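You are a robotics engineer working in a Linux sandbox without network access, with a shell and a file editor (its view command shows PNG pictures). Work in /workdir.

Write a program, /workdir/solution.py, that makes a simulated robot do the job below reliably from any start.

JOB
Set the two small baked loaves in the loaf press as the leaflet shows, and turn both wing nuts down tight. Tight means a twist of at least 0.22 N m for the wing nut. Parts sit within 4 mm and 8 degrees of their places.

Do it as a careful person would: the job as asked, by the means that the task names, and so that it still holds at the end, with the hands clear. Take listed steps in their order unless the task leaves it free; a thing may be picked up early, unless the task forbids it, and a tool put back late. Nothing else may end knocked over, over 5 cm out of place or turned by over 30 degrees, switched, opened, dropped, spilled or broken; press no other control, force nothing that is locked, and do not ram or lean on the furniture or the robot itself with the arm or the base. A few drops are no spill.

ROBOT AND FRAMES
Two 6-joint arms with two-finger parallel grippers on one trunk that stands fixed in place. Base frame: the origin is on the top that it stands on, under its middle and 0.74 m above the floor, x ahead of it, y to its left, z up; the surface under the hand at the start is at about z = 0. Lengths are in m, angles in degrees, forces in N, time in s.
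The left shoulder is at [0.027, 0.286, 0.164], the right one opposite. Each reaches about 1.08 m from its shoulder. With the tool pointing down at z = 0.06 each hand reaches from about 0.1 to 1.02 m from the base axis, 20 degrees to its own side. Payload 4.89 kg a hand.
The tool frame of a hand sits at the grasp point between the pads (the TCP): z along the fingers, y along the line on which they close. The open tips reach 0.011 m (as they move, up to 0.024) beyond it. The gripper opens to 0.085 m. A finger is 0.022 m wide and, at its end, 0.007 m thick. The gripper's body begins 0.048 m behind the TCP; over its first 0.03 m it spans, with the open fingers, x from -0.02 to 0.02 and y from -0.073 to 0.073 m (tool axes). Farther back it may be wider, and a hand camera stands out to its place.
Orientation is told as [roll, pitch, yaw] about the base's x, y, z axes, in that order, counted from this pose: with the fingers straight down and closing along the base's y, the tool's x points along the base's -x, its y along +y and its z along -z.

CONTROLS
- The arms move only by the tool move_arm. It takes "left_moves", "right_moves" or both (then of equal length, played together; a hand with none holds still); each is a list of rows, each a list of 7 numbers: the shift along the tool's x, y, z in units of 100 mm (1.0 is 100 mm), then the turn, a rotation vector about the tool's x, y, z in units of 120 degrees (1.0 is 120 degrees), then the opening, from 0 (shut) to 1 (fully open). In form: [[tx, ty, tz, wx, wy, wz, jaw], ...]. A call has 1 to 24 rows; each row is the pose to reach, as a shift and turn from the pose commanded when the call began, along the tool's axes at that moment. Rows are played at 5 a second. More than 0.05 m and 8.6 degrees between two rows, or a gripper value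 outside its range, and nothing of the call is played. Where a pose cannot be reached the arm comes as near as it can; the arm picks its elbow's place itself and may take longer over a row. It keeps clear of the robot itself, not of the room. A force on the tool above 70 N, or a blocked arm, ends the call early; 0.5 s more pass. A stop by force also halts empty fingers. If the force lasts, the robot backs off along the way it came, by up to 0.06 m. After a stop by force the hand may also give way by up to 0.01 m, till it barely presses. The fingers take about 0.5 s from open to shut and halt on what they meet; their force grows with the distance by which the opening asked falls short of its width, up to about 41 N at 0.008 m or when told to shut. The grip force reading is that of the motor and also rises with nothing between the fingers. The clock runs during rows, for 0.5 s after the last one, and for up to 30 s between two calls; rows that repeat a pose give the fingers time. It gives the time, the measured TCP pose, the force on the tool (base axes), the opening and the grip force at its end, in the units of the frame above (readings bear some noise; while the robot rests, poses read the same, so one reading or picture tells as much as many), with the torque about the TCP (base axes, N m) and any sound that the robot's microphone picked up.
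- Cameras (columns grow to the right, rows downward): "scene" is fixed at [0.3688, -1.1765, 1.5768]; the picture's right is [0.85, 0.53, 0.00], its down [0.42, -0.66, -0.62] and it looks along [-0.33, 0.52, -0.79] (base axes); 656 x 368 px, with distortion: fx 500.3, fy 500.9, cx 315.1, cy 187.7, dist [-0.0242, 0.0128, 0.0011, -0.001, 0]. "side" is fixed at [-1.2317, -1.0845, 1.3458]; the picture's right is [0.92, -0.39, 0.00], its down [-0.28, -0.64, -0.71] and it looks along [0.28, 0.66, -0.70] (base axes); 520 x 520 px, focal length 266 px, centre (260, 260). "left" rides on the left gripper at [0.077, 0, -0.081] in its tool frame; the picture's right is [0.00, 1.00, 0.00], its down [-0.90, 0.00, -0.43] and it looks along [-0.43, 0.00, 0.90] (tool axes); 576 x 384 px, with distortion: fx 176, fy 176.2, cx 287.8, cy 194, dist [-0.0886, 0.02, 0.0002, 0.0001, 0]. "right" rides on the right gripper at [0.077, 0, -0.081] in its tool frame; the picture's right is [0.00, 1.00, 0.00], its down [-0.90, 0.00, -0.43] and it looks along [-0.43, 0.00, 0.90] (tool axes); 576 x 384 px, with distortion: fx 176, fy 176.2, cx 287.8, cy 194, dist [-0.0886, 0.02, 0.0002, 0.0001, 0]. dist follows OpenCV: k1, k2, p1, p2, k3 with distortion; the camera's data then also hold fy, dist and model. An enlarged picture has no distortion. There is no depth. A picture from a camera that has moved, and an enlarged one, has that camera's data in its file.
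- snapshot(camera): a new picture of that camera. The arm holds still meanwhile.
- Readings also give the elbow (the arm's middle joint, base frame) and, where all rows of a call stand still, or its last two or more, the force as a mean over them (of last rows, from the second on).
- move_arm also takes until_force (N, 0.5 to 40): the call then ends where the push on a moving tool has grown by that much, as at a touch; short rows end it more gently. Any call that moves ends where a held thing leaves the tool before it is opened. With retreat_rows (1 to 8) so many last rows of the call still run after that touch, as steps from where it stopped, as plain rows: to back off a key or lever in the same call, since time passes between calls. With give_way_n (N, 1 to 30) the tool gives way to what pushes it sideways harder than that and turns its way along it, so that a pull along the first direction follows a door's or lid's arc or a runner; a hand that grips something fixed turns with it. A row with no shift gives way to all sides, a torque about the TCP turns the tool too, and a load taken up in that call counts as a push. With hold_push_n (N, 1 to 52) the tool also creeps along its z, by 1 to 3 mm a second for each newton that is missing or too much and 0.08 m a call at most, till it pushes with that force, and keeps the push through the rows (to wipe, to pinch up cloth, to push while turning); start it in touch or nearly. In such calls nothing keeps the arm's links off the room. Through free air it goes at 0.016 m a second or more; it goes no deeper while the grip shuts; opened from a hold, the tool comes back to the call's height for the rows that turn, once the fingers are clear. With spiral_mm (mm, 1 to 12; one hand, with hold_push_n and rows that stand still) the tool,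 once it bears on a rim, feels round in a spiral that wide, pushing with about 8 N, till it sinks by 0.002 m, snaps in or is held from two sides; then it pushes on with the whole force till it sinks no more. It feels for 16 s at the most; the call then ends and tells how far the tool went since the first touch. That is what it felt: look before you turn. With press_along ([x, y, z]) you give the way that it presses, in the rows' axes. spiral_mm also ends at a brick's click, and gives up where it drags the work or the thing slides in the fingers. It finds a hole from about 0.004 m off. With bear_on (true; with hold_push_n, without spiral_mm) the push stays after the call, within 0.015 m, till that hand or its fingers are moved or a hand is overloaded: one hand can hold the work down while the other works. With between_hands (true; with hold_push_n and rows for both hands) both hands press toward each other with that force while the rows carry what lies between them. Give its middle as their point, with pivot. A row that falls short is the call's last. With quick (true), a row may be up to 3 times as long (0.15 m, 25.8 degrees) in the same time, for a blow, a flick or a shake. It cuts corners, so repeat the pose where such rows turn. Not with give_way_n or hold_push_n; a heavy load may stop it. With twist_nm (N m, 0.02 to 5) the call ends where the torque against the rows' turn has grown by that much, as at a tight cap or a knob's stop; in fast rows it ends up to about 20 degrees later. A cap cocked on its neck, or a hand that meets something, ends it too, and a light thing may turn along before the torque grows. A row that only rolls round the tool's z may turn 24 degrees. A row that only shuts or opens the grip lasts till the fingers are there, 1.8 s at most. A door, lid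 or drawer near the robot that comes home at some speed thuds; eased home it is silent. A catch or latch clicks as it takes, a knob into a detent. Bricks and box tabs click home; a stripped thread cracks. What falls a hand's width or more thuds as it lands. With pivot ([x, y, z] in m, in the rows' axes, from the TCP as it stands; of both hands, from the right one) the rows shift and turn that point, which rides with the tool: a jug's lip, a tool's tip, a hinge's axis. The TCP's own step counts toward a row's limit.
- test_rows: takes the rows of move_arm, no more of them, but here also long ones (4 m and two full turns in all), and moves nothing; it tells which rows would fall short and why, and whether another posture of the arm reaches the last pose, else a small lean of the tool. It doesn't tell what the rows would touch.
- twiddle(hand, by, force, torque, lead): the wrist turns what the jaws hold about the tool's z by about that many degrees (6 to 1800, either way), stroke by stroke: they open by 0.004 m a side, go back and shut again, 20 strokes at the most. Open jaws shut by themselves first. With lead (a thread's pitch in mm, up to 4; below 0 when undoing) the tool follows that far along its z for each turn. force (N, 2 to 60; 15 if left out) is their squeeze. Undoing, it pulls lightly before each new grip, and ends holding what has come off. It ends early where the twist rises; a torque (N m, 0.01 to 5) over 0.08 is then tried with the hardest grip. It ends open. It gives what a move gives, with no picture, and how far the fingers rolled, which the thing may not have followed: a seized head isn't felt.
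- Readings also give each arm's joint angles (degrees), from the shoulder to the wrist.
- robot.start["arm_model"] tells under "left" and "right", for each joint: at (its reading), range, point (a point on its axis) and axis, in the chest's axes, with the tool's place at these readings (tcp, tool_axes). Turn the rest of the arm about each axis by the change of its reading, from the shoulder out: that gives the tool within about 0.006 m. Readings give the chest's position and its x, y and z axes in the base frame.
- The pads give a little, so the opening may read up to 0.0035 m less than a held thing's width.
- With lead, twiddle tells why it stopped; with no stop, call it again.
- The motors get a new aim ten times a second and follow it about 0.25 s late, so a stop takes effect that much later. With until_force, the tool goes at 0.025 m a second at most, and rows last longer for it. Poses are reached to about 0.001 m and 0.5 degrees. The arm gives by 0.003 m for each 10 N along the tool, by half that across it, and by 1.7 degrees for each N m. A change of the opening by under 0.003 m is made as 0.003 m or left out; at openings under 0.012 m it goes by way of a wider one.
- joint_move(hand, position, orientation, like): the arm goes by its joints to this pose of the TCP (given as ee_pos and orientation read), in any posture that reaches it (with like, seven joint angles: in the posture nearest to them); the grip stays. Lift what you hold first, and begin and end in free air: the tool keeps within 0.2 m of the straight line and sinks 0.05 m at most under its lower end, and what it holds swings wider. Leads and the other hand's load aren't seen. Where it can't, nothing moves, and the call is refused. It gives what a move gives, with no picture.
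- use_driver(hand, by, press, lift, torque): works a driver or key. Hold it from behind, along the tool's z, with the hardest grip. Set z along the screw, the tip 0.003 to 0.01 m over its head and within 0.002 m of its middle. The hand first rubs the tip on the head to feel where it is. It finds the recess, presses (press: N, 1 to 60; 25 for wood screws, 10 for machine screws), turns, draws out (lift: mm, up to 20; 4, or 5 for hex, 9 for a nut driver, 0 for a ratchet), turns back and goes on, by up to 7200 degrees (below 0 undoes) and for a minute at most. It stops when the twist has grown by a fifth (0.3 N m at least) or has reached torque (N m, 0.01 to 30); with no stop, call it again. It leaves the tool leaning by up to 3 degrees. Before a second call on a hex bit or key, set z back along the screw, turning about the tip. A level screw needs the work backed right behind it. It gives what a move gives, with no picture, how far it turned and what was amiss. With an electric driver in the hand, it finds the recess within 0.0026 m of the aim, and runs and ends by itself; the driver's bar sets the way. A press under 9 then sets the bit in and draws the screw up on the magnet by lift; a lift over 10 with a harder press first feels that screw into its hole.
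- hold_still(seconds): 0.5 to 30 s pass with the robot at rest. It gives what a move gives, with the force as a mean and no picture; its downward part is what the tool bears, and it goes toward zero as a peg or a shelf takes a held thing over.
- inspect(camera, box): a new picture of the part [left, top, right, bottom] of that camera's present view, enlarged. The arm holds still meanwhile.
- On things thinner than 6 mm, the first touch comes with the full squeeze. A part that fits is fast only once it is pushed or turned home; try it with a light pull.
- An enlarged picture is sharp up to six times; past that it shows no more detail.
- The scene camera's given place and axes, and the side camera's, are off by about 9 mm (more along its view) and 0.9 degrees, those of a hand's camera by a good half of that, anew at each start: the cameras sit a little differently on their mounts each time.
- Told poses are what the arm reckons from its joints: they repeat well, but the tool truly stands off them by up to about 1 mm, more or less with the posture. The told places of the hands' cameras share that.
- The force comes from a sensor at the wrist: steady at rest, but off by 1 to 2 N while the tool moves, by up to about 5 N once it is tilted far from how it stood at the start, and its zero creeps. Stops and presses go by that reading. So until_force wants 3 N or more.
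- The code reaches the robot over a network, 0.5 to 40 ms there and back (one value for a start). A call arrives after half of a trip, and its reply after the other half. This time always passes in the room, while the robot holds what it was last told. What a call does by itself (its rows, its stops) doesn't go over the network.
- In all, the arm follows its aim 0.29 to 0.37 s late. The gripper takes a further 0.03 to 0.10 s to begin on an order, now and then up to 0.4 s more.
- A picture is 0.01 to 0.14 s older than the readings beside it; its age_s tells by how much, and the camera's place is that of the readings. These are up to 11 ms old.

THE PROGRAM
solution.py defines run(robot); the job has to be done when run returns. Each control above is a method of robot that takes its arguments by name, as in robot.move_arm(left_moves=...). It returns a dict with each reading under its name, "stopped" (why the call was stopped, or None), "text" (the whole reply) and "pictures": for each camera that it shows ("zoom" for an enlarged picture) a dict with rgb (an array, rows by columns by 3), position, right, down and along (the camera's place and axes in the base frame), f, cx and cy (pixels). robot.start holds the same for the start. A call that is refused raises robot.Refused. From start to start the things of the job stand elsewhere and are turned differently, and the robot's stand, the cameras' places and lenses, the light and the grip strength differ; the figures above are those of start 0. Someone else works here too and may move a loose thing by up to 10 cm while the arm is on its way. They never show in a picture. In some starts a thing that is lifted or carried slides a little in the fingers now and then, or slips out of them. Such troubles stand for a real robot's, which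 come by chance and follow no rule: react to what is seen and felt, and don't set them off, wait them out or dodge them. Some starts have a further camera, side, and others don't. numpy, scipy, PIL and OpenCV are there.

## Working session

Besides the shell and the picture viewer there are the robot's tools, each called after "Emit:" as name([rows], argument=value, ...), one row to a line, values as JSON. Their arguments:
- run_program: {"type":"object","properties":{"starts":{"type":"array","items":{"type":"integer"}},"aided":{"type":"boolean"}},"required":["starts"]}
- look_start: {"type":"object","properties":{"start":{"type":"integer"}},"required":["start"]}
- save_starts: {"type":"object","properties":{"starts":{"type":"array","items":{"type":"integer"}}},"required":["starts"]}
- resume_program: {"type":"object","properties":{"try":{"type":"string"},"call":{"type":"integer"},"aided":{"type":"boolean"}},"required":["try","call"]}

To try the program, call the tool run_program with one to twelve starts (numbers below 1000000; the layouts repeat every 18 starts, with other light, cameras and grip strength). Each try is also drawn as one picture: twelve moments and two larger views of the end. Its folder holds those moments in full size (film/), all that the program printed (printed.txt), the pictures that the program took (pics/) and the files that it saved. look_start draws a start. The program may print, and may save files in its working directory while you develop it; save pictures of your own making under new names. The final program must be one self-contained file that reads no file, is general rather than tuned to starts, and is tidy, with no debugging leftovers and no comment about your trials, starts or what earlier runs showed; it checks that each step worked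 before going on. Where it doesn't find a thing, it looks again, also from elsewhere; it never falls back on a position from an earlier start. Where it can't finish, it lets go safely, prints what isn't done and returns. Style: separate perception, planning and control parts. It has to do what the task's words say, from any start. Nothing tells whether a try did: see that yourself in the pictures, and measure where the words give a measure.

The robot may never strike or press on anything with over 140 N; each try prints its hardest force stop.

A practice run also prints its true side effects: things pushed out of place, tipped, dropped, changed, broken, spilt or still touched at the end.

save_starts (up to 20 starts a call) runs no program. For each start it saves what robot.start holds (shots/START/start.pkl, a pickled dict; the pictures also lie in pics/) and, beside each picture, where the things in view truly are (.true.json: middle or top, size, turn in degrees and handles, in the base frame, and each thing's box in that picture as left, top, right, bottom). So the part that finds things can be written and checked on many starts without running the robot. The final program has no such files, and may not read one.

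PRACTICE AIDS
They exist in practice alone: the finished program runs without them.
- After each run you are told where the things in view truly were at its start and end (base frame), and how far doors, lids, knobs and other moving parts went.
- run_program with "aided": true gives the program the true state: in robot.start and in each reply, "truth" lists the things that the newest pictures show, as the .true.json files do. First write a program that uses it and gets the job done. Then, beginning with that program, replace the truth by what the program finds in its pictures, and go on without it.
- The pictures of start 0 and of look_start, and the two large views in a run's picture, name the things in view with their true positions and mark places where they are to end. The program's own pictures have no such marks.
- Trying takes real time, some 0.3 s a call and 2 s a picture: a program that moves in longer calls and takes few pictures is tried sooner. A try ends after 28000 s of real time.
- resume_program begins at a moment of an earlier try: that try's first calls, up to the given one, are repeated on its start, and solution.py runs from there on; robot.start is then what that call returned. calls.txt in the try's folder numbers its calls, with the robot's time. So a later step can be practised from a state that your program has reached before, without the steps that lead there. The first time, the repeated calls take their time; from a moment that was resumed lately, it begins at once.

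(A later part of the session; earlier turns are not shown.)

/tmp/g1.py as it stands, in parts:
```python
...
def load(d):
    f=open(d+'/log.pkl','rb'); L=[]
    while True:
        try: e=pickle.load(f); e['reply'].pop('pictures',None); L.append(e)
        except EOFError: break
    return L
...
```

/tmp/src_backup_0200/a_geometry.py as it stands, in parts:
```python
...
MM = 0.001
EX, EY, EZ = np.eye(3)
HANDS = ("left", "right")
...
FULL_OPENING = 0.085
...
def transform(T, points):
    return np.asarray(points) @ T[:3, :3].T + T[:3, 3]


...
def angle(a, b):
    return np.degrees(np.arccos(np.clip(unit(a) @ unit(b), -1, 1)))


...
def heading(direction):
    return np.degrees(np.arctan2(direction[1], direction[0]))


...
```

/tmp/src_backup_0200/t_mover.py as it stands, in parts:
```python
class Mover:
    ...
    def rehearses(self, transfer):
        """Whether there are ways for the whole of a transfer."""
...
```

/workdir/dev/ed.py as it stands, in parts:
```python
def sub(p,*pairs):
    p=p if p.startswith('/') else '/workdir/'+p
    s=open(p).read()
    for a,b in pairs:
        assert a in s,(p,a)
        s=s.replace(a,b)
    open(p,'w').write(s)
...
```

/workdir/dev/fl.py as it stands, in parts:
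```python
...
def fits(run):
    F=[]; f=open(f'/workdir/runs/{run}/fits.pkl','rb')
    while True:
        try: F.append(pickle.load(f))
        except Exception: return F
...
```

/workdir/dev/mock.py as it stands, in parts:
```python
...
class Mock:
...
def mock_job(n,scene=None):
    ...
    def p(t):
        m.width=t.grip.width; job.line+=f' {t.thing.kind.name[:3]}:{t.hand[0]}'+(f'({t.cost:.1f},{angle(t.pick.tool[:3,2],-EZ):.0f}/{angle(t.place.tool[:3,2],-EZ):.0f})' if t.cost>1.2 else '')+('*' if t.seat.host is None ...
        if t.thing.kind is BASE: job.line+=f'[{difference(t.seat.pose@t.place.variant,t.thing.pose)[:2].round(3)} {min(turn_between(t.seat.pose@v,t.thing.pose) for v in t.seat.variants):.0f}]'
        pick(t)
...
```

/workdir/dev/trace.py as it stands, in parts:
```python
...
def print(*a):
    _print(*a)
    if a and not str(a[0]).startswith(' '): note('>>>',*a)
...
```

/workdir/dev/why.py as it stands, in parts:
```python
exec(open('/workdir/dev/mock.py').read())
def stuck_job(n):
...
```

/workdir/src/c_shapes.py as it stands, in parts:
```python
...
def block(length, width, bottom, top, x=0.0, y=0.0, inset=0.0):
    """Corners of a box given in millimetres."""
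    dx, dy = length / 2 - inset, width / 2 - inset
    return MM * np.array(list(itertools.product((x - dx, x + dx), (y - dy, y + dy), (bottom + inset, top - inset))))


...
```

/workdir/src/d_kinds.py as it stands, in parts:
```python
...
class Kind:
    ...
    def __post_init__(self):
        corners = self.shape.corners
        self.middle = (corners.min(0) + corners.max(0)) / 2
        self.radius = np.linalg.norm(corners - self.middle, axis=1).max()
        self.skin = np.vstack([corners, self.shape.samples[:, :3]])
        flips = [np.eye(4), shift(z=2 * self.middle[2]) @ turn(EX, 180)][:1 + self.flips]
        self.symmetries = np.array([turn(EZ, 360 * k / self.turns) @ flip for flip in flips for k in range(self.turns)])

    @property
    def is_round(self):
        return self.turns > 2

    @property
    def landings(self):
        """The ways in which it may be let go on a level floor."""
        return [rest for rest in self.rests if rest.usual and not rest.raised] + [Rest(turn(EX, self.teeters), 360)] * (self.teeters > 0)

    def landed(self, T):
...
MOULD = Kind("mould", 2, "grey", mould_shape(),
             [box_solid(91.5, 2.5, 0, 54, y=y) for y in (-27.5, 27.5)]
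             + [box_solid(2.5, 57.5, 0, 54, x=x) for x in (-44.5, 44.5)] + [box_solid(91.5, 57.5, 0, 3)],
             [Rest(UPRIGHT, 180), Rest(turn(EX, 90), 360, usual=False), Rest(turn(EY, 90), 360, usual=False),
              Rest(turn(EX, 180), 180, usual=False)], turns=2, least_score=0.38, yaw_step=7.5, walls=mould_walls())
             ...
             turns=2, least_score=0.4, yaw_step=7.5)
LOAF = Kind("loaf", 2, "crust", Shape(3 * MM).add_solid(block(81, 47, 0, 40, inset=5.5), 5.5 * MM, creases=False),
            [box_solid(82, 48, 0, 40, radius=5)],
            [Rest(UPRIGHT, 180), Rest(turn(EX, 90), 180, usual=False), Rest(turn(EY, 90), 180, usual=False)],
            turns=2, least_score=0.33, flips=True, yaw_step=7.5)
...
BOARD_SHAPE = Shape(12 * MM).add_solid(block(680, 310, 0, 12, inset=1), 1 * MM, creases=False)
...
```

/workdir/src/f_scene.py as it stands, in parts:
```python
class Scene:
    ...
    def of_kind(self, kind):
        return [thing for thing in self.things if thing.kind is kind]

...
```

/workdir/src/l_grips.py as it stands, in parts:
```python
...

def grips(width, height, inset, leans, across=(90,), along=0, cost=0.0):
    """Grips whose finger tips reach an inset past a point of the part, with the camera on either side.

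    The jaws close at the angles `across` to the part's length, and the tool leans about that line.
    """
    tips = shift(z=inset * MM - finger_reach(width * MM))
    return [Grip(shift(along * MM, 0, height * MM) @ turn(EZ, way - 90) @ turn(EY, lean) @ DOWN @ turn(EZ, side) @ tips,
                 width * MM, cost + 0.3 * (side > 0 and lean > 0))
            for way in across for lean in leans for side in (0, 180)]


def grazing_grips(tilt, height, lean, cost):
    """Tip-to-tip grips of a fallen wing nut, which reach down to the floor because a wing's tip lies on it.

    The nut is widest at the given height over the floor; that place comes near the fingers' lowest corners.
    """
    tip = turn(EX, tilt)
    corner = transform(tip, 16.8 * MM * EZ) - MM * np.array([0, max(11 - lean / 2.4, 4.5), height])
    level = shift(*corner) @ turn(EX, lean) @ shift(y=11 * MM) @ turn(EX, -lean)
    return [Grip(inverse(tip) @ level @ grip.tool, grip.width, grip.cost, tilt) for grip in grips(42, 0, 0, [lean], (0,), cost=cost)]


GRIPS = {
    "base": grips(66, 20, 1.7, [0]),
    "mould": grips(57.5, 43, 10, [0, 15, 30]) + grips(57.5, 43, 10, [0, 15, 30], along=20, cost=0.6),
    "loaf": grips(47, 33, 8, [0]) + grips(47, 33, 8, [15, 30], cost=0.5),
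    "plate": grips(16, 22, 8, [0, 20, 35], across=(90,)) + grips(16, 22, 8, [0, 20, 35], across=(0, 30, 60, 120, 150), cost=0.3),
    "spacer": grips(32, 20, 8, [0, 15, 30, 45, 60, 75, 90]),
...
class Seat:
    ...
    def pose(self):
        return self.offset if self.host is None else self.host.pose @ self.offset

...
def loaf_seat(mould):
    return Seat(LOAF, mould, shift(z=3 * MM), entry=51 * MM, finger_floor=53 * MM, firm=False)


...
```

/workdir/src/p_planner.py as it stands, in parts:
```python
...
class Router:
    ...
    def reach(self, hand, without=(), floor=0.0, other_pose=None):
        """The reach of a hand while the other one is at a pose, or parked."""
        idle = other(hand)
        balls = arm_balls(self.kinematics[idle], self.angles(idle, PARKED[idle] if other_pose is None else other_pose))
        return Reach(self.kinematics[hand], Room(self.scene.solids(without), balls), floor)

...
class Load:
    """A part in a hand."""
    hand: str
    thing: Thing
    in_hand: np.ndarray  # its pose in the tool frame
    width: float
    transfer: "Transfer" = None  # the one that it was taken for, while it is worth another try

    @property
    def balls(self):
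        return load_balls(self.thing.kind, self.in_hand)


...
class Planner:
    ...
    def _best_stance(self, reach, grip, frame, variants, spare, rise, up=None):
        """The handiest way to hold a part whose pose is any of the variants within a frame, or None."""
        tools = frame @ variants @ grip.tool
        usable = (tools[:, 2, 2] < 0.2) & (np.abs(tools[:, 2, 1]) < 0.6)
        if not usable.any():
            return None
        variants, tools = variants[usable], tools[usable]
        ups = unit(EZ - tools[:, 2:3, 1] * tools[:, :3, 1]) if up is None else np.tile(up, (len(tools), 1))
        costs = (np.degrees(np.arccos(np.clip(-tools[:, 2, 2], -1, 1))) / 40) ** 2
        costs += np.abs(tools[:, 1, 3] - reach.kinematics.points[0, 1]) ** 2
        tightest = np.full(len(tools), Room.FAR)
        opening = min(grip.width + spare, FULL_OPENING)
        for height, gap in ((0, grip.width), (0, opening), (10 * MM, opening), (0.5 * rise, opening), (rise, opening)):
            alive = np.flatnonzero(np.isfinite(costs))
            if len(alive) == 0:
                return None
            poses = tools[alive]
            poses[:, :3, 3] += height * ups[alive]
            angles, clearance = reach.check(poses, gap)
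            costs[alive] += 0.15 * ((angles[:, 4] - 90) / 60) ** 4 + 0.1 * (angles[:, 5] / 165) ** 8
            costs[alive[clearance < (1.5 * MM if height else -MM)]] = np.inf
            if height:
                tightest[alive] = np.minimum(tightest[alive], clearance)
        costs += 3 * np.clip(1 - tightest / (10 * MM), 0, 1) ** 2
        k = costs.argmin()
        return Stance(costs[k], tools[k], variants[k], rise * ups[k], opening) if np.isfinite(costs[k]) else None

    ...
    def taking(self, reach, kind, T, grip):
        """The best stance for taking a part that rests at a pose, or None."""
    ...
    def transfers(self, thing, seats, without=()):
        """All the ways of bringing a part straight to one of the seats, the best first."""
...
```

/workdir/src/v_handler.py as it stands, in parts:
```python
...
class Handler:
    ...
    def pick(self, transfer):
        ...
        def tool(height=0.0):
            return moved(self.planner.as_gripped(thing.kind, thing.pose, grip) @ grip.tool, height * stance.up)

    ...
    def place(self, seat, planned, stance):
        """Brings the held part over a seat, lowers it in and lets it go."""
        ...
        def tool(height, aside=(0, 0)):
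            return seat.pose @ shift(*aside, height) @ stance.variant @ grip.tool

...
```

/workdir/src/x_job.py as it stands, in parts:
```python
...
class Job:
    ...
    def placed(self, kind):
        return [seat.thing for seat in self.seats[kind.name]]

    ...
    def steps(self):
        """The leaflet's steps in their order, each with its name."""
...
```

```bash
cd /workdir && cat dev/sv.py | head -30; python3 - <<'E'
import pickle,glob
SC=pickle.load(open('dev/scenes.pkl','rb')); print(SC.keys(), SC[18].keys(), len(SC[18]['things']))
for n in (63,64,65,68):
    f=open(f'runs/017_start{n}/fits.pkl','rb'); d=pickle.load(f)
    print(n,d['who'],d['kind'],len(d['things']))
    SC[n]=dict(board=d['board'],leaf=d['leaflet'],things=[(k,T) for k,T,_ in d['things']])
pickle.dump(SC,open('dev/scenes.pkl','wb'))
E
grep -h "fit refit loaf" runs/017_*/notes.txt | awk '{$1="";$2="";print}' | cut -c1-150 | head -60
```

```text
exec(open('/workdir/dev/dv.py').read())
import json,time
def truth_of(start):
    out={}
    for c in ('scene','left','right','side'):
        try:
            for t in json.load(open(f'/workdir/shots/{start%18}/pics/000_{c}.true.json'))['things']: out[(t['name'],round(t['centre'][0],2),round(t['centre'][1],2))]=t
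        except FileNotFoundError: pass
    return list(out.values())
class FakeRobot: pass
def load_views(path):
    L=load(path); r=FakeRobot(); st=dict(L[0]['reply']); st['pictures']={c:pic(L[0],c) for c in st['pictures']}; r.start=st
    arms=Arms(r); C={h:HandCamera(arms,h) for h in HANDS}; out=[]
    for s in shots(L):
        if s['hand'] not in HANDS: continue
        p=s['pic']; c=C[s['hand']]; tool=pose(c._told_axes(p)@c.told_axes.T,s['ee'][:3,3])
        v=View(p['rgb'],p['f'],(p['cx']-.5,p['cy']-.5),tool,c.mount); v.gap,v.hand,v.tag,v.n=s['gap'],s['hand'],s['tag'],s['n']; v.blockers=[(hand_shape(v.gap),tool)]; out.append(v)
    return out,C,L
def survey_of(start):
    V,C,L=load_views(glob.glob(f'/workdir/runs/008_start{start}/log.pkl')[0])
    S=[v for v in V if v.tag=='survey']; sv=[]
    for k in range(0,len(S),4):
        w=stitched(S[k:k+4]); w.hand=S[k].hand; w.blockers=S[k].blockers; sv.append(w)
    return sv,[v for v in V if v.tag=='cal'],C
STARTS=[18,19,20,21,22,23,24,25,26,30,31,33]
def top(view,z=0.012,res=1e-3,ext=(0.03,0.66,-0.48,0.54)):
    X,Y=np.meshgrid(np.arange(ext[1],ext[0],-res),np.arange(ext[3],ext[2],-res),indexing='ij')
    px=view.project(np.stack([X,Y,X*0+z],-1))[0]; im=sample(view.rgb,px); im[~view.covers(px)]=0; return im
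dict_keys([18, 19, 20, 21, 22, 23, 24, 25, 26, 30, 31, 33]) dict_keys(['board', 'leaf', 'things']) 14
63 refit mould 14
64 refit mould 14
65 refit mould 14
68 refit mould 14
  fit refit loaf 0.78 seen1.00 d [ 1.1 0. 0.1 0. 0. -0. ] err[ 0.9 -0.4 -0.6] yaw-0.4 tilt0.1/0
  fit refit loaf 0.73 seen1.00 d [-0. 0.3 0.3 0. -0. 0. ] err[ 0.8 -0.1 -0.3] yaw-0.3 tilt0.1/0
  fit refit loaf 0.77 seen1.00 d [-0.1 -0.3 0.3 0. -0. 0. ] err[ 0.7 -0.4 -0.1] yaw-0.3 tilt0.1/0
  fit refit loaf 0.72 seen1.00 d [ 0.4 0.7 0. -0. 0. 0.3] err[ 0.8 -0. -0.5] yaw-0.0 tilt0.0/0
  fit refit loaf 0.68 seen1.00 d [-0.3 0.3 0.1 -0. 0. -0.1] err[ 0.6 0.3 -0.4] yaw-0.2 tilt0.1/0
  fit refit loaf 0.70 seen1.00 d [ 0.2 -0.3 0.2 -0. 0. 0. ] err[ 0.8 -0. -0.2] yaw-0.1 tilt0.1/0
  fit refit loaf 0.75 seen1.00 d [-0.8 1.1 -0.1 3.9 0.7 -1.3] err[-0.6 -1.5 -0.2] yaw-0.1 tilt1.9/0
  fit refit loaf 0.76 seen1.00 d [-0.4 0.1 0.3 0.6 -0. -0.1] err[-0.9 -1.6 0.1] yaw-0.1 tilt2.4/0
  fit refit loaf 0.73 seen1.00 d [0.1 0.2 0.1 0.5 0.2 0. ] err[-0.8 -1.6 0.2] yaw-0.1 tilt2.9/0
  fit refit loaf 0.72 seen1.00 d [ 0.5 0.6 0. 0. 0. -0.1] err[ 0.6 -0. -0.6] yaw0.3 tilt0.1/0
  fit refit loaf 0.68 seen1.00 d [ 0.5 0.1 -0. 0. 0. -0. ] err[ 1.1 0.1 -0.6] yaw0.3 tilt0.1/0
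  fit refit loaf 0.69 seen1.00 d [-0.3 -0.1 0. 0. 0.1 0.1] err[ 0.8 0. -0.6] yaw0.4 tilt0.1/0
  fit refit loaf 0.73 seen1.00 d [-0.4 1. -0.2 2.2 0.8 0.2] err[ 0.2 -1.3 -0.3] yaw0.4 tilt13.3/12
  fit refit loaf 0.69 seen1.00 d [-0.1 0.2 0.2 0.2 -0.4 -0.3] err[-0. -1.2 -0.1] yaw0.2 tilt13.5/12
  fit refit loaf 0.71 seen1.00 d [0. 0. 0. 0.3 0.3 0.2] err[ 0.1 -1.2 -0.1] yaw0.4 tilt13.8/12
  fit refit loaf 0.70 seen1.00 d [ 1.1 1. 0.1 -0. 0. 0.4] err[ 0.2 0.4 -0.8] yaw0.2 tilt0.4/0
  fit refit loaf 0.67 seen1.00 d [-0.3 0. 0.2 0. 0. 0.2] err[-0.1 0.4 -0.6] yaw0.4 tilt0.4/0
  fit refit loaf 0.69 seen1.00 d [ 0.1 -0.1 0.2 -0. 0. -0.1] err[ 0. 0.3 -0.4] yaw0.3 tilt0.3/0
  fit refit loaf 0.73 seen1.00 d [-0.9 0.6 -0.1 -0.1 0. 0.2] err[-0.8 0.4 -0.9] yaw-0.1 tilt0.0/0
  fit refit loaf 0.70 seen1.00 d [-0.1 0.3 0. -0.1 0. 0. ] err[-0.9 0.8 -0.9] yaw-0.1 tilt0.1/0
  fit refit loaf 0.71 seen1.00 d [ 0. -0.2 0. -0.1 0. 0. ] err[-0.9 0.6 -0.9] yaw-0.0 tilt0.2/0
  fit refit loaf 0.85 seen1.00 d [-0.9 0.5 0.1 -0.1 0.8 1. ] err[-0.5 0.6 -0.2] yaw-0.3 tilt17.2/15
  fit refit loaf 0.81 seen1.00 d [-0.9 -0.5 -0.1 -2.3 3.7 -0.1] err[-0.1 0.9 0.1] yaw-0.2 tilt13.4/15
  fit refit loaf 0.75 seen1.00 d [-0.1 -0.2 -0.1 -0. 0.5 -0.2] err[-0.1 0.8 0.1] yaw-0.4 tilt12.9/15
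  fit refit loaf 0.76 seen1.00 d [-0.3 0.9 -0. -0. 0. 0.2] err[-0.4 1.3 -0.6] yaw0.0 tilt0.1/0
  fit refit loaf 0.71 seen1.00 d [-0.1 -0.2 0.1 -0. 0. 0. ] err[-0.5 1.1 -0.5] yaw0.0 tilt0.1/0
  fit refit loaf 0.73 seen1.00 d [ 0.1 0. 0. -0.1 0. 0. ] err[-0.4 1.2 -0.4] yaw0.0 tilt0.2/0
  fit refit loaf 0.82 seen1.00 d [0.7 0.1 0.1 0. 0. 0.1] err[ 0.3 0.7 -0.7] yaw-0.0 tilt0.1/0
  fit refit loaf 0.73 seen1.00 d [ 0.3 0.2 0.1 0. 0. -0. ] err[ 0.6 0.9 -0.6] yaw-0.1 tilt0.1/0
  fit refit loaf 0.77 seen1.00 d [-0.3 -0.1 0.2 0. 0.1 0. ] err[ 0.4 0.8 -0.4] yaw-0.0 tilt0.1/0
  fit refit loaf 0.76 seen1.00 d [ 0.1 -0.5 0.1 0. 0. 0.7] err[ 0.6 -0.8 -0.3] yaw-0.1 tilt0.1/0
  fit refit loaf 0.75 seen1.00 d [-0.2 -0.4 0.1 0. 0. -0. ] err[ 0.4 -1.2 -0.2] yaw-0.1 tilt0.2/0
  fit refit loaf 0.74 seen1.00 d [ 0.1 0.2 0.1 0.1 0. -0. ] err[ 0.5 -1. -0.1] yaw-0.1 tilt0.2/0
  fit refit loaf 0.78 seen1.00 d [ 0.5 0.2 0.1 -0. 0. 0.4] err[ 0.4 -0.2 -0.5] yaw0.1 tilt0.1/0
  fit refit loaf 0.76 seen1.00 d [-0.2 0.1 0.2 -0. -0. 0.1] err[ 0.3 -0.1 -0.3] yaw0.2 tilt0.1/0
  fit refit loaf 0.78 seen1.00 d [ 0. -0.2 0.2 -0.1 0. 0. ] err[ 0.3 -0.3 -0.1] yaw0.2 tilt0.0/0
  fit refit loaf 0.67 seen1.00 d [-0.9 -0.8 -0.2 0. -0. -0.4] err[-0.1 -1.5 -1.3] yaw-0.3 tilt0.3/0
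  fit refit loaf 0.72 seen1.00 d [-0.5 -1.2 0. -0.1 0. -0.2] err[-0.6 -2.7 -1.3] yaw-0.4 tilt0.3/0
  fit refit loaf 0.67 seen1.00 d [ 0.3 0.6 -0.1 -0.1 0.1 0.1] err[-0.3 -2.1 -1.4] yaw-0.3 tilt0.2/0
  fit refit loaf 0.67 seen1.00 d [-0.3 0.6 -0.1 0.1 -0. -0.8] err[-0.3 0.1 0. ] yaw-0.4 tilt1.7/0
  fit refit loaf 0.67 seen1.00 d [-0.2 0.3 -0.1 0.1 -0. 0.2] err[-0.5 0.3 -0.1] yaw-0.2 tilt1.6/0
  fit refit loaf 0.67 seen1.00 d [ 0.1 -0.1 -0.1 0.1 -0.1 -0.1] err[-0.4 0.1 -0.2] yaw-0.3 tilt1.4/0
  fit refit loaf 0.76 seen1.00 d [-0.2 0.5 0. -0. 0. 0.2] err[-0.1 0.4 -0.6] yaw0.5 tilt0.1/0
  fit refit loaf 0.74 seen1.00 d [ 0.1 0.4 0.1 -0. 0. 0.1] err[ 0. 0.8 -0.5] yaw0.5 tilt0.1/0
  fit refit loaf 0.74 seen1.00 d [-0. -0.2 0.1 -0. 0. -0. ] err[-0. 0.6 -0.5] yaw0.5 tilt0.0/0
  fit refit loaf 0.79 seen1.00 d [-0.4 0.5 0. -0. -0. 0.5] err[ 0.1 -0. -0.6] yaw0.1 tilt0.1/0
  fit refit loaf 0.77 seen1.00 d [ 0. 0.2 0.1 -0. -0. -0.1] err[ 0.1 0.2 -0.5] yaw-0.0 tilt0.1/0
  fit refit loaf 0.78 seen1.00 d [-0. -0.2 0.1 -0. -0. 0. ] err[ 0.1 0. -0.4] yaw0.0 tilt0.2/0
  fit refit loaf 0.71 seen1.00 d [-0.6 0.5 -0.1 -0. 0. 0. ] err[-0.1 -0.1 0.3] yaw-0.4 tilt0.9/0
  fit refit loaf 0.74 seen1.00 d [ 0.1 0.2 -0.1 -0.1 -0. 0.1] err[0. 0.1 0.2] yaw-0.2 tilt1.0/0
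  fit refit loaf 0.72 seen1.00 d [-0.1 -0. -0.1 -0.1 -0. -0.1] err[-0.1 0.1 0.1] yaw-0.3 tilt1.1/0
  fit refit loaf 0.75 seen1.00 d [ 0.1 -0.3 0. 0. -0. 0.1] err[ 0.3 -0.3 -0.6] yaw-0.3 tilt0.2/0
  fit refit loaf 0.69 seen1.00 d [-0.5 -0.4 0.2 0. -0. 0. ] err[-0.2 -0.7 -0.5] yaw-0.3 tilt0.2/0
  fit refit loaf 0.70 seen1.00 d [ 0.3 0.2 0.1 0. -0. 0. ] err[ 0.1 -0.5 -0.3] yaw-0.2 tilt0.2/0
  fit refit loaf 0.05 seen1.00 d [-1.2 -2.8 0. 0. -0. -0.7] err[-79.2 17. -0.3] yaw6.1 tilt0.1/0
  fit refit loaf 0.75 seen1.00 d [-1.1 -0.4 0.1 0. -0. 0.1] err[-0.5 -0.2 -0.9] yaw0.2 tilt0.1/0
  fit refit loaf 0.70 seen1.00 d [ 0.2 -0. 0.2 0. -0. -0. ] err[-0.3 -0.2 -0.7] yaw0.1 tilt0.1/0
  fit refit loaf 0.73 seen1.00 d [-0. 0.1 0.2 0.1 -0.1 0. ] err[-0.4 -0.1 -0.6] yaw0.2 tilt0.2/0
  fit refit loaf 0.57 seen1.00 d [-0.6 1.3 -0.2 0. 0. 0. ] err[-0. 0.5 1.1] yaw0.0 tilt0.3/0
  fit refit loaf 0.53 seen1.00 d [ 0.6 -0.5 -0.2 0.1 -0. 0.2] err[0.6 0. 0.9] yaw0.2 tilt0.4/0
```

```bash
cd /workdir && cat src/e_finder.py; cat dev/rec.py dev/pics.py dev/sb.py
```

```text
# ======================================================================================
# Perception: finding the board and the parts
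# ======================================================================================

class Plan:
    """A level grid over a region (x from, x to, y from, y to), on which views can be laid together."""

    def __init__(self, region, step):
        self.step = step
        self.x, self.y = np.meshgrid(np.arange(*region[:2], step), np.arange(*region[2:], step))

    def points(self, z):
        return np.stack([self.x, self.y, z + 0 * self.x], -1)

    def material(self, views, name, z):
        """The mean likelihood of a material at a height, and how many views show each cell."""
        total, count = np.zeros(self.x.shape, np.float32), np.zeros(self.x.shape, np.float32)
        for view in views:
            pixels = view.project(self.points(z))[0]
            shown = sample(view.open_pixels().astype(np.uint8), pixels) > 0
            total += shown * sample(view.material(name), pixels)
            count += shown
        return total / np.maximum(count, 1), count

    def stencil(self, shape, T, band):
        """A filter that takes the mean over a shape's footprint, less the mean over a band round it."""
        half = int((np.abs(transform(T, shape.corners)[:, :2]).max() + band) / self.step) + 2
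        inside = np.zeros((2 * half + 1, 2 * half + 1), np.uint8)
        for piece in shape.pieces:
            outline = np.rint(8 * (transform(T, piece)[:, :2] / self.step + half)).astype(np.int32)
            cv2.fillConvexPoly(inside, cv2.convexHull(outline), 1, shift=3)
        around = band_round(inside, band / self.step)
        return (inside / inside.sum() - around / around.sum()).astype(np.float32)


def band_round(mask, width):
    gaps = cv2.distanceTransform(1 - mask, cv2.DIST_L2, 3)
    return (gaps > 0) & (gaps <= max(width, 1.5))


def board_hue(views):
    """The hue of the green board as one camera shows it."""
    hues = np.vstack([view.hues()[view.filled][::23] for view in views])
    green = np.array(PLAIN_GREEN)
    for reach in (0.22, 0.15, 0.1, 0.1):
        near = np.linalg.norm(hues - green, axis=1) < reach
        if near.any():
            green = np.median(hues[near], 0)
    return green


def find_board(views, region):
    """The pose of the green board, with its y pointing away from the robot, or None."""
    plan = Plan(region, 3 * MM)
    height = 2 * BOARD_SOLID.half[2]
    green = ndimage.binary_opening(plan.material(views, "green", height)[0] > 0.6, iterations=3)
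    if green.sum() * plan.step ** 2 < BOARD_SOLID.half[0] * BOARD_SOLID.half[1]:
        return None
    corners = cv2.boxPoints(cv2.minAreaRect(np.c_[plan.x[green], plan.y[green]].astype(np.float32))).astype(float)
    length = max(corners[1] - corners[0], corners[2] - corners[1], key=np.linalg.norm)
    guess = shift(*corners.mean(0)) @ turn(EZ, heading(length * -np.sign(length[1])))
    return fit_shape(BOARD_SHAPE, guess, views, 14 * MM, belief([0.02, 0.02, 1e-6], [1e-4, 1e-4, 3]), 0.8 * MM).pose


def find_leaflet(views, board):
    """The pose of the leaflet that stands behind the board."""
    hold = belief([0.03, 0.03, 1e-6], [1e-4, 1e-4, 3])
    fits = [fit_shape(LEAFLET_SHAPE, board @ shift(x=along) @ LEAFLET_BEHIND_BOARD, views, 16 * MM, hold, 1 * MM)
            for along in (0, -0.025, 0.025)]
    return max(fits, key=lambda fit: fit.score).pose


class Ground:
    """The table top and the level slabs on it, on which parts come to rest."""

    def __init__(self, slabs):
        self.slabs = slabs

    def heights(self, points):
        heights = np.zeros(points.shape[:-1])
        for slab in self.slabs:
            local = np.abs((points - slab.frame[:3, 3]) @ slab.frame[:3, :3])
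            over = (local[..., :2] < slab.half[:2]).all(-1)
            heights = np.where(over, np.maximum(heights, slab.frame[2, 3] + slab.half[2]), heights)
        return heights

    def resting(self, kind, T):
        """The poses in which a part may rest at a place: level, and leaning over a slab's edge."""
        middle, points = transform(T, kind.middle), transform(T, kind.skin)
        poses = [(moved(T, EZ * (self.heights(middle) - points[:, 2].min())), True)]
        for slab in self.slabs:
            local = transform(inverse(slab.frame), middle)[:2]
            side = np.argmax(np.abs(local) - slab.half[:2])
            if abs(abs(local[side]) - slab.half[side]) < kind.radius:
                hinge = np.cross(EZ, slab.frame[:3, side] * np.sign(local[side]))
                leaning = [self._leaning(kind, T, middle, hinge, tilt) for tilt in range(3, 34, 2)]
                mismatch, leant = min(leaning, key=lambda entry: entry[0])
                if mismatch < 2.5 * MM:
                    poses.append((leant, False))
        return poses

    def _leaning(self, kind, T, middle, hinge, tilt):
        T = shift(*middle) @ turn(hinge, tilt) @ shift(*-middle) @ T
        points = transform(T, kind.skin)
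        heights = self.heights(points)
        lifts, high = heights - points[:, 2], heights == heights.max()
        mismatch = abs(lifts[high].max() - lifts[~high].max()) if not high.all() else np.inf
        return mismatch, moved(T, EZ * lifts.max())


def colour_contrast(kind, T, views):
    """How much more of the part's material its silhouette holds than a band round it."""
    contrasts = []
    for view in views:
        pixels, depth = view.project(transform(T, kind.shape.corners))
        band = 4 * MM * view.f / depth.mean()
        low, high = (np.clip(end, 0, view.size).astype(int) for end in (pixels.min(0) - band, pixels.max(0) + band + 2))
        if (high - low).min() > 4:
            window = np.s_[low[1]:high[1], low[0]:high[0]]
            inside, shown = view.silhouette(kind.shape, T, low, high - low), view.open_pixels()[window]
            likely = view.material(kind.material)[window]
            within, around = likely[shown & (inside > 0)], likely[shown & band_round(inside, band)]
            if len(around) > 20 and len(within) > 0.3 * inside.sum() > 0:
                contrasts.append(within.mean() - around.mean())
    return float(np.mean(contrasts)) if contrasts else 0.0


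def top_likeness(kind, T, view):
    """How well the colours on top of an upright part suit its material."""
    body = kind.shape.pieces[0]
    probes = transform(T, np.c_[0.75 * body[:, :2], np.full(len(body), body[:, 2].max())])
    probes = probes[view.sees(probes)]
    return float(sample(view.material(kind.material), view.project(probes)[0][None]).mean()) if len(probes) else 0.0


def resting_belief(T, level, rolls=False, spread=8 * MM):
    """What is known beforehand of a part that rests at about a pose."""
    hold = belief([spread, spread, 0.15 * MM], [0.15, 0.15, 20]) if level else belief([spread, spread, 4 * MM], [7, 7, 20])
    if rolls and level:
        axis = T[:3, 2]
        hold[3:, 3:] = belief(1, [0.7, 15, 20], pose(np.c_[unit(np.cross(axis, EZ)), axis, EZ]))[3:, 3:]
    return hold


def judged_fit(kind, guess, views, reach, hold):
    """A fit whose score also counts the colours within its silhouette."""
    fit = fit_shape(kind.shape, guess, views, reach, hold)
    if fit.score > 0:
        fit.score = 0.6 * fit.score + 0.4 * min(1.0, colour_contrast(kind, fit.pose, views) / 0.8)
    return fit


class Finder:
    """Searches views for the parts of one kind: first by colour and footprint, then by their edges."""
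    HOPELESS_SCORE, GOOD_SCORE, SURE_SCORE = 0.3, 0.45, 0.68
    LEAST_CONTRAST = 0.12

    def __init__(self, views, ground, region, taken):
        self.views, self.ground, self.region, self.taken = views, ground, region, list(taken)

    def find(self, kind, count):
        """The poses of up to count parts that lie outside the taken solids, the surest first."""
        fits, found = [], []
        for usual in (True, False):
            rests = [rest for rest in kind.rests if rest.usual == usual]
            if rests and sum(fit.score > self.SURE_SCORE for fit in fits) < count:
                fits += [self._best_fit(kind, guesses) for guesses in self._places(kind, rests, count + 3)]
        least = self.HOPELESS_SCORE if kind is BASE else self.GOOD_SCORE  # much of the base may be covered
        for fit in sorted(fits, key=lambda fit: -fit.score):
            thing = Thing(kind, fit.pose)
            if len(found) < count and fit.score > least and self._free(thing.middle[None])[0]:
                found.append(fit.pose)
                self.taken += thing.solids()
        return found

    def rough_pose(self, kind):
        """Where the colours alone put an upright part, or None."""
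        places = self._places(kind, kind.rests[:1], 1)
        return self.ground.resting(kind, places[0][0][1])[0][0] if places else None

    def _free(self, points):
        return np.min([solid.distances(points) for solid in self.taken] + [np.ones(len(points))], 0) > 4 * MM

    def _places(self, kind, rests, most):
        """For each of the likeliest places, the (rest, pose) guesses that suit the colours there."""
        plan = Plan(self.region, 3 * MM if kind.radius > 0.04 else 1.5 * MM)
        guesses, responses = [], []
        for rest in rests:
            height = np.ptp(transform(rest.tip, kind.shape.pieces[0])[:, 2])
            levels = self.ground.heights(plan.points(0)) + rest.raised + 0.7 * height
            likely = plan.material(self.views, kind.material, levels)[0]
            for yaw in np.arange(0, max(rest.period, 1), kind.yaw_step):
                guesses.append((rest, kind.lying(rest, yaw)))
                responses.append(cv2.filter2D(likely, -1, plan.stencil(kind.shape, guesses[-1][1], 8 * MM)))
        responses = np.array(responses) * self._free(plan.points(levels).reshape(-1, 3)).reshape(levels.shape)
        places = []
        while len(places) < most and responses.max() > self.LEAST_CONTRAST:
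            peak = np.unravel_index(responses.max(0).argmax(), levels.shape)
            gaps = np.hypot(plan.x - plan.x[peak], plan.y - plan.y[peak])
            near = gaps < 8 * MM
            local, x, y = responses[:, near], plan.x[near], plan.y[near]
            order = np.argsort(-local.max(1))[:3 if kind.radius > 0.04 else None]
            places.append([(guesses[k][0], shift(x[local[k].argmax()], y[local[k].argmax()]) @ guesses[k][1]) for k in order])
            responses[:, gaps < min(1.2 * kind.radius, 0.05)] = 0
        return places

    def _best_fit(self, kind, guesses):
        """The best fit from the guesses at one place; a doubtful one is tried again from all round it."""
        place = guesses[0][1][:3, 3]
        views = [view for view in self.views if view.covers(view.project(place)[0])] or self.views
        tried = sorted(((self._rested_fit(kind, rest, guess, views), rest, guess) for rest, guess in guesses),
                       key=lambda entry: entry[0].score)
        best = tried[-1][0]
        for _, rest, guess in {id(entry[1]): entry for entry in tried}.values():
            for way in ring(16, 0, sides=6):
                if self.HOPELESS_SCORE < best.score < self.SURE_SCORE:
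                    best = max(best, self._rested_fit(kind, rest, moved(guess, way), views), key=lambda fit: fit.score)
        return best

    def _rested_fit(self, kind, rest, guess, views):
        fits = [judged_fit(kind, moved(T, EZ * rest.raised), views, 6 * MM, resting_belief(T, level, rest.rolls))
                for T, level in self.ground.resting(kind, guess)]
        return max(fits, key=lambda fit: fit.score)
class Recorder:
    """dev only: logs every call and reply to log.pkl (pictures as PNG bytes)"""
    def __init__(s,robot):
        s._r=robot; s.start=robot.start; s.Refused=robot.Refused; s.f=open('log.pkl','wb'); s.tag=None; s.n=0; s.truth=[]; s.last={}
        s._put('start',{},robot.start)
    def _put(s,name,kw,r):
        import pickle,cv2
        q={k:v for k,v in r.items() if k!='pictures'}
        if r.get('pictures'): s.truth=r.get('truth') or []
        s.text=r.get('text','')
        if 't' in r: s.last=q
        q['pictures']={c:{**{k:v for k,v in p.items() if k!='rgb'},'png':cv2.imencode('.png',p['rgb'])[1].tobytes()} for c,p in r.get('pictures',{}).items()}
        pickle.dump(dict(name=name,kw=kw,reply=q,tag=s.tag,n=s.n),s.f); s.f.flush(); s.n+=1
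    def __getattr__(s,name):
        def call(**kw):
            r=getattr(s._r,name)(**kw); s._put(name,kw,r); return r
        return call
"""pics.py RUNDIR n1 n2 ...: sheet of the zoom pictures at these calls (or range a-b), with last fits drawn"""
import sys; sys.path.insert(0,'/workdir/dev')
from logs import *
exec(open('/workdir/solution.py').read().split('class Recorder')[0])
import pickle
run=sys.argv[1]; L=load(f'/workdir/runs/{run}/log.pkl'); want=[]
draw='-n' not in sys.argv
for a in sys.argv[2:]:
    if a=='-n': continue
    want+=list(range(int(a.split('-')[0]),int(a.split('-')[-1])+1))
F=[]; f=open(f'/workdir/runs/{run}/fits.pkl','rb')
while True:
    try: F.append(pickle.load(f))
    except Exception: break
KN={k.name:k for k in KINDS}; ims=[];lab=[]
for n in want:
    if n<len(L) and 'zoom' in L[n]['reply'].get('pictures',{}):
        im=pic(L[n])['rgb'].copy(); im=cv2.resize(im,None,fx=1,fy=1); best={}
        for q in F:
            if q['n']==n and (q['kind'] not in best or q['score']>best[q['kind']]['score']+0.06): best[q['kind']]=q
        for q in best.values() if draw else ():
            v=View(im,q['f'],q['centre'],np.eye(4),q['cam']); P,_=KN[q['kind']].shape.outline(transform(inverse(q['pose']),v.eye))
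            for p in v.project(transform(q['pose'],P))[0]: cv2.circle(im,(int(p[0]*8),int(p[1]*8)),6,(255,0,255),-1,cv2.LINE_AA,3)
        ims.append(im); lab.append(f"{n} "+' '.join(f"{q['kind']} {q['score']:.2f}" for q in best.values()))
sheet(ims,'/tmp/s.png',cols=3 if len(ims)>4 else 2,size=(528,352) if len(ims)>4 else (720,480),labels=lab)
"""sb.py RUN [before] [after]: the notes round each setback"""
import sys,re
L=[l.rstrip()[:170] for l in open(f'/workdir/runs/{sys.argv[1]}/notes.txt') if 'cannot play' not in l]
b=int(sys.argv[2]) if len(sys.argv)>2 else 3; a=int(sys.argv[3]) if len(sys.argv)>3 else 0; most=int(sys.argv[4]) if len(sys.argv)>4 else 6
idx=[i for i,l in enumerate(L) if 'Setback' in l][:most]; show=set()
for i in idx:
    show|=set(range(max(0,i-b),min(len(L),i+a+1))); p=[j for j in range(i) if 'PICK' in L[j]]; show|=set(p[-1:])
for i in sorted(show): print(L[i])
```

```bash
cd /workdir && cp -r src /tmp/src_backup_0400 && python3 - <<'E'
exec(open('dev/ed.py').read())
sub('src/l_grips.py',
('''    width: float
    cost: float = 0.0
''','''    width: float      # the opening while it holds the part
    cost: float = 0.0
    give: float = 0.0     # how far a soft part is then squeezed
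'''),
('def grips(width, height, inset, leans, across=(90,), along=0, cost=0.0):','def grips(width, height, inset, leans, across=(90,), along=0, cost=0.0, give=0):'),
('width * MM, cost + 0.3 * (side > 0 and lean > 0))','width * MM, cost + 0.3 * (side > 0 and lean > 0), give * MM)'),
('grip.width, grip.cost, tilt) for grip','grip.width, grip.cost, fallen=tilt) for grip'),
('''"loaf": grips(47, 33, 8, [0]) + grips(47, 33, 8, [15, 30], cost=0.5),''',
 '''"loaf": grips(74, 33, 8, [0, 30, 36, 42, 50], across=(0,), give=8) + grips(43, 33, 8, [0, 15, 30], cost=4.0, give=5),'''),
('''    @property
    def lowest(self):''','''    def opening(self, spare):
        """The opening at which the fingers clear the part by so much."""
        return min(self.width + self.give + spare, FULL_OPENING)

    @property
    def lowest(self):'''))
sub('src/p_planner.py',('opening = min(grip.width + spare, FULL_OPENING)','opening = grip.opening(spare)'))
sub('src/d_kinds.py',('block(81, 47, 0, 40, inset=5.5)','block(82, 48, 0, 40, inset=5.5)'))
E
cat > /tmp/f1.py <<'E'
import sys; sys.argv=['x']
exec(open('/workdir/dev/mock.py').read())
for n in sorted(SC,key=lambda n:n%18):
    m,job=mock_job(n); st=job.steps()
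    for name,step in st[:3]: step()
    seats=[loaf_seat(x) for x in job.placed(MOULD)]
    for t in job.scene.of_kind(LOAF):
        tr=job.planner.transfers(t,seats); G=GRIPS['loaf']
        ok=[x for x in tr[:6]]
        print(n,n%18,(t.middle*1e3).round(),' | '.join(f"{x.hand[0]} g{[id(g) for g in G].index(id(x.grip))} s{seats.index(x.seat)} {x.pick.cost:.1f}+{x.place.cost:.1f} {angle(x.place.tool[:3,2],-EZ):.0f} {'ok' if job.mover.rehearses(x) else 'NO'}" for x in ok[:4]),flush=True)
E
python3 /tmp/f1.py
```

```text
18 0 [ 272. -257.   31.] r g2 s1 0.6+1.1 30 ok | r g4 s1 0.8+1.0 36 ok | r g2 s0 0.6+1.2 30 ok | r g4 s0 0.8+1.1 36 ok
18 0 [ 380. -196.   31.] r g2 s1 0.6+1.1 30 ok | r g4 s1 0.9+1.0 36 ok | r g2 s0 0.6+1.2 30 ok | r g4 s0 0.9+1.1 36 ok
19 1 [ 373. -275.   32.] r g2 s1 0.6+1.2 30 ok | r g4 s1 0.8+1.0 36 ok | r g2 s0 0.6+1.3 30 ok | r g4 s0 0.8+1.1 36 ok
19 1 [ 182. -109.   20.] r g2 s1 0.7+1.2 30 ok | r g2 s0 0.7+1.3 30 ok | r g4 s1 1.0+1.0 36 ok | r g4 s0 1.0+1.1 36 ok
20 2 [ 330. -267.   28.] r g2 s0 0.4+1.2 30 ok | r g4 s0 0.6+1.0 36 ok | r g2 s1 0.4+1.3 30 ok | r g4 s1 0.6+1.2 36 ok
20 2 [131. -25.  21.] r g10 s0 0.3+0.2 0 ok | r g11 s0 0.3+0.2 0 ok | r g10 s1 0.3+0.3 0 ok | r g11 s1 0.3+0.3 0 ok
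21 3 [ 381. -195.   32.] r g2 s1 0.6+1.1 30 ok | r g4 s1 0.9+1.0 36 ok | r g2 s0 0.6+1.2 30 ok | r g4 s0 0.9+1.1 36 ok
21 3 [ 199. -184.   29.] r g12 s1 0.1+0.3 15 ok | r g10 s1 0.3+0.2 0 ok | r g11 s1 0.3+0.2 0 ok | r g12 s0 0.1+0.4 15 ok
22 4 [ 213. -289.   31.] r g2 s0 0.6+1.1 30 ok | r g2 s1 0.6+1.2 30 ok | r g4 s0 0.9+0.9 36 ok | r g4 s1 0.9+1.0 36 ok
22 4 [ 498. -287.   34.] r g2 s0 0.6+1.1 30 ok | r g2 s1 0.6+1.2 30 ok | r g4 s0 0.8+0.9 36 ok | r g4 s1 0.8+1.0 36 ok
23 5 [ 196. -159.   32.] r g2 s0 0.6+1.2 30 ok | r g4 s0 0.9+1.0 36 ok | r g2 s1 0.6+1.3 30 ok | l g2 s1 0.9+1.1 30 ok
23 5 [ 316. -206.   32.] r g2 s0 0.6+1.2 30 ok | r g4 s0 0.9+1.0 36 ok | r g2 s1 0.6+1.3 30 ok | r g4 s1 0.9+1.2 36 ok
24 6 [ 380. -195.   32.] r g2 s0 0.6+1.1 30 ok | r g4 s0 0.9+1.0 36 ok | r g2 s1 0.6+1.2 30 ok | r g4 s1 0.9+1.1 36 ok
24 6 [ 241. -162.   31.] r g2 s0 0.6+1.1 30 ok | r g4 s0 0.9+1.0 36 ok | r g2 s1 0.6+1.2 30 ok | r g4 s1 0.9+1.1 36 ok
25 7 [ 350. -326.   32.] r g2 s0 0.6+1.1 30 ok | r g4 s0 0.9+0.9 36 ok | r g2 s1 0.6+1.2 30 ok | r g4 s1 0.9+1.0 36 ok
25 7 [ 144. -244.   31.] r g2 s0 0.6+1.1 30 ok | r g4 s0 0.8+0.9 36 ok | r g2 s1 0.6+1.2 30 ok | r g4 s1 0.8+1.0 36 ok
26 8 [ 380. -296.   31.] r g2 s0 0.6+1.1 30 ok | r g2 s1 0.6+1.2 30 ok | r g4 s0 0.8+0.9 36 ok | r g4 s1 0.8+1.0 36 ok
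26 8 [ 250. -370.   31.] r g2 s0 0.6+1.1 30 ok | r g2 s1 0.6+1.2 30 ok | r g4 s0 0.8+0.9 36 ok | r g4 s1 0.8+1.0 36 ok
63 9 [ 399. -228.   31.] r g2 s0 0.6+1.1 30 ok | r g4 s0 0.8+1.0 36 ok | r g2 s1 0.6+1.2 30 ok | r g4 s1 0.8+1.1 36 ok
63 9 [180. -71.  20.] r g10 s0 0.1+0.2 0 ok | r g11 s0 0.1+0.2 0 ok | l g10 s1 0.2+0.1 0 ok | l g11 s1 0.2+0.1 0 ok
64 10 [ 373. -257.   31.] r g2 s0 0.6+1.1 30 ok | r g4 s0 0.8+1.0 36 ok | r g2 s1 0.6+1.2 30 ok | r g4 s1 0.8+1.1 36 ok
64 10 [ 214. -166.   32.] r g2 s0 0.6+1.1 30 ok | r g2 s1 0.6+1.2 30 ok | l g2 s1 1.0+1.1 30 ok | l g2 s0 1.0+1.2 30 ok
65 11 [ 334. -179.   31.] r g2 s0 0.6+1.2 30 ok | r g4 s0 0.9+1.0 36 ok | r g2 s1 0.6+1.3 30 ok | l g2 s1 0.9+1.0 30 ok
65 11 [ 246. -111.   32.] r g2 s0 0.7+1.2 30 ok | l g2 s1 0.8+1.0 30 ok | r g4 s0 0.9+1.0 36 ok | l g2 s0 0.8+1.1 30 ok
30 12 [ 292. -282.   33.] r g2 s0 0.6+1.1 30 ok | r g4 s0 0.8+0.9 36 ok | r g2 s1 0.6+1.2 30 ok | r g4 s1 0.8+1.0 36 ok
30 12 [ 416. -207.   31.] r g2 s0 0.6+1.1 30 ok | r g2 s1 0.6+1.2 30 ok | r g4 s0 0.9+0.9 36 ok | r g4 s1 0.9+1.0 36 ok
31 13 [ 380. -215.   32.] r g2 s1 0.6+1.1 30 ok | r g4 s1 0.8+1.0 36 ok | r g2 s0 0.6+1.2 30 ok | r g4 s0 0.8+1.1 36 ok
31 13 [ 249. -211.   31.] r g2 s1 0.6+1.1 30 ok | r g4 s1 0.9+1.0 36 ok | r g2 s0 0.6+1.2 30 ok | r g4 s0 0.9+1.1 36 ok
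68 14 [ 236. -339.   33.] r g2 s0 0.6+1.1 30 ok | r g2 s1 0.6+1.1 30 ok | r g4 s0 0.8+0.9 36 ok | r g4 s1 0.8+1.0 36 ok
68 14 [ 329. -245.   31.] r g2 s0 0.6+1.1 30 ok | r g2 s1 0.6+1.1 30 ok | r g4 s0 0.8+0.9 36 ok | r g4 s1 0.8+1.0 36 ok
33 15 [ 386. -275.   33.] r g2 s1 0.6+1.1 30 ok | r g4 s1 0.8+1.0 36 ok | r g2 s0 0.6+1.2 30 ok | r g4 s0 0.8+1.1 36 ok
33 15 [ 194. -228.   29.] r g3 s1 1.4+1.1 30 ok | r g3 s0 1.4+1.4 30 ok | r g12 s1 0.1+0.3 15 ok | r g12 s0 0.1+0.4 15 ok
```

```bash
cd /workdir && grep -n "PICK\|Setback\|rehearsal\|cannot" runs/017_start68/notes.txt | cut -c1-230 | head -40; cat > /tmp/f2.py <<'E'
import sys; sys.argv=['x']
exec(open('/workdir/dev/mock.py').read())
ims=[]
for n in (20,21,63,33):
    m,job=mock_job(n); st=job.steps()
    for name,step in st[:3]: step()
    G=GRIPS['loaf']
    for t in job.scene.of_kind(LOAF):
        print(n,(t.middle*1e3).round(),round(heading(t.pose[:3,0])),round(angle(t.pose[:3,2],EZ)),[ (h[0],[ (lambda s:round(s.cost,1) if s else None)(job.planner.taking(job.planner.router.reach(h,[t]),LOAF,t.pose,g)) for g in G[:10]]) for h in HANDS])
    im=np.full((500,520,3),255,np.uint8)
    P=lambda p:np.c_[260-p[:,1]*800-150,480-p[:,0]*800].astype(np.int32)
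    cv2.polylines(im,[cv2.convexHull(P(transform(job.scene.board,BOARD_SHAPE.corners)))],True,(0,160,0))
    cv2.circle(im,(110,480),40,(0,0,0))
    for t in job.scene.things:
        cv2.polylines(im,[cv2.convexHull(P(transform(t.pose,t.kind.shape.corners)))],True,(200,100,0) if t.kind is LOAF else (0,0,0))
    ims.append(im)
cv2.imwrite('/tmp/s.png',np.vstack([np.hstack(ims[:2]),np.hstack(ims[2:])])[...,::-1])
E
python3 /tmp/f2.py
```

```text
2:  110 #86 PICK mould left [413.9 313.9  38.8] cost 0.0+0.0+0.2 tilt 1/0 
19:  146 #120 PICK mould left [316.3 274.8  38.8] cost 0.0+0.0+0.3 tilt 0/0 
35:  190 #155 PICK loaf right [ 329.3 -244.6   31.4] cost 0.0+0.0+0.1 tilt 0/0 
47:  223 #186 >>> Setback: no hand can take a loaf where it lies.
48:  227 #189 >>> Setback: no hand can take a loaf where it lies.
49:  229 #191 >>> Setback: no hand can take a loaf where it lies.
52:  258 #230 >>> Setback: no hand can take a loaf where it lies.
53:  278 #232 >>> Setback: no hand can take a loaf where it lies.
54:  280 #234 >>> Setback: no hand can take a loaf where it lies.
57:  303 #270 >>> Setback: no hand can take a loaf where it lies.
58:  323 #272 >>> Setback: no hand can take a loaf where it lies.
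59:  325 #274 >>> Setback: no hand can take a loaf where it lies.
62:  349 #310 >>> Setback: no hand can take a loaf where it lies.
63:  368 #312 >>> Setback: no hand can take a loaf where it lies.
64:  370 #314 >>> Setback: no hand can take a loaf where it lies.
67:  394 #350 >>> Setback: no hand can take a loaf where it lies.
68:  416 #352 >>> Setback: no hand can take a loaf where it lies.
69:  418 #354 >>> Setback: no hand can take a loaf where it lies.
72:  441 #390 >>> Setback: no hand can take a loaf where it lies.
73:  462 #392 >>> Setback: no hand can take a loaf where it lies.
20 [ 330. -267.   28.] 136 11 [('l', [None, None, np.float64(0.9), np.float64(0.9), np.float64(1.1), np.float64(1.1), np.float64(1.4), np.float64(1.4), np.float64(1.9), np.float64(1.9)]), ('r', [np.float64(0.1), np.float64(0.1), np.float64(0.4), np.float64(0.6), np.float64(0.6), np.float64(0.8), np.float64(0.9), np.float64(1.1), np.float64(1.2), np.float64(1.5)])]
20 [131. -25.  21.] 85 1 [('l', [None, None, None, None, None, None, None, None, None, None]), ('r', [np.float64(0.2), np.float64(0.2), None, None, None, None, None, None, None, None])]
21 [ 381. -195.   32.] 93 0 [('l', [np.float64(0.4), np.float64(0.4), np.float64(1.0), np.float64(1.0), np.float64(1.2), np.float64(1.3), np.float64(1.5), np.float64(1.7), np.float64(2.0), np.float64(2.2)]), ('r', [np.float64(0.1), np.float64(0.1), np.float64(0.6), np.float64(0.6), np.float64(0.9), np.float64(0.9), np.float64(1.2), None, np.float64(1.6), None])]
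21 [ 199. -184.   29.] 21 17 [('l', [None, None, None, None, None, None, None, None, None, None]), ('r', [None, None, None, None, None, None, None, None, None, None])]
63 [ 399. -228.   31.] 80 0 [('l', [np.float64(0.4), np.float64(0.4), np.float64(1.0), np.float64(1.0), np.float64(1.2), np.float64(1.5), np.float64(1.5), np.float64(1.8), np.float64(2.0), None]), ('r', [np.float64(0.0), np.float64(0.0), np.float64(0.6), np.float64(0.6), np.float64(0.8), np.float64(0.9), np.float64(1.1), np.float64(1.2), np.float64(1.6), np.float64(1.6)])]
63 [180. -71.  20.] 83 2 [('l', [np.float64(0.2), np.float64(0.2), None, None, None, None, None, None, None, None]), ('r', [np.float64(0.1), np.float64(0.1), None, None, None, None, None, None, None, None])]
33 [ 386. -275.   33.] 71 2 [('l', [np.float64(0.5), np.float64(0.5), np.float64(1.0), np.float64(1.3), None, None, None, None, None, None]), ('r', [np.float64(0.0), np.float64(0.0), np.float64(0.6), np.float64(0.6), np.float64(0.8), np.float64(1.3), np.float64(1.1), np.float64(1.8), np.float64(1.5), None])]
33 [ 194. -228.   29.] 31 18 [('l', [None, None, None, None, None, None, None, None, None, None]), ('r', [None, None, None, np.float64(1.4), None, np.float64(3.0), None, None, None, None])]
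```

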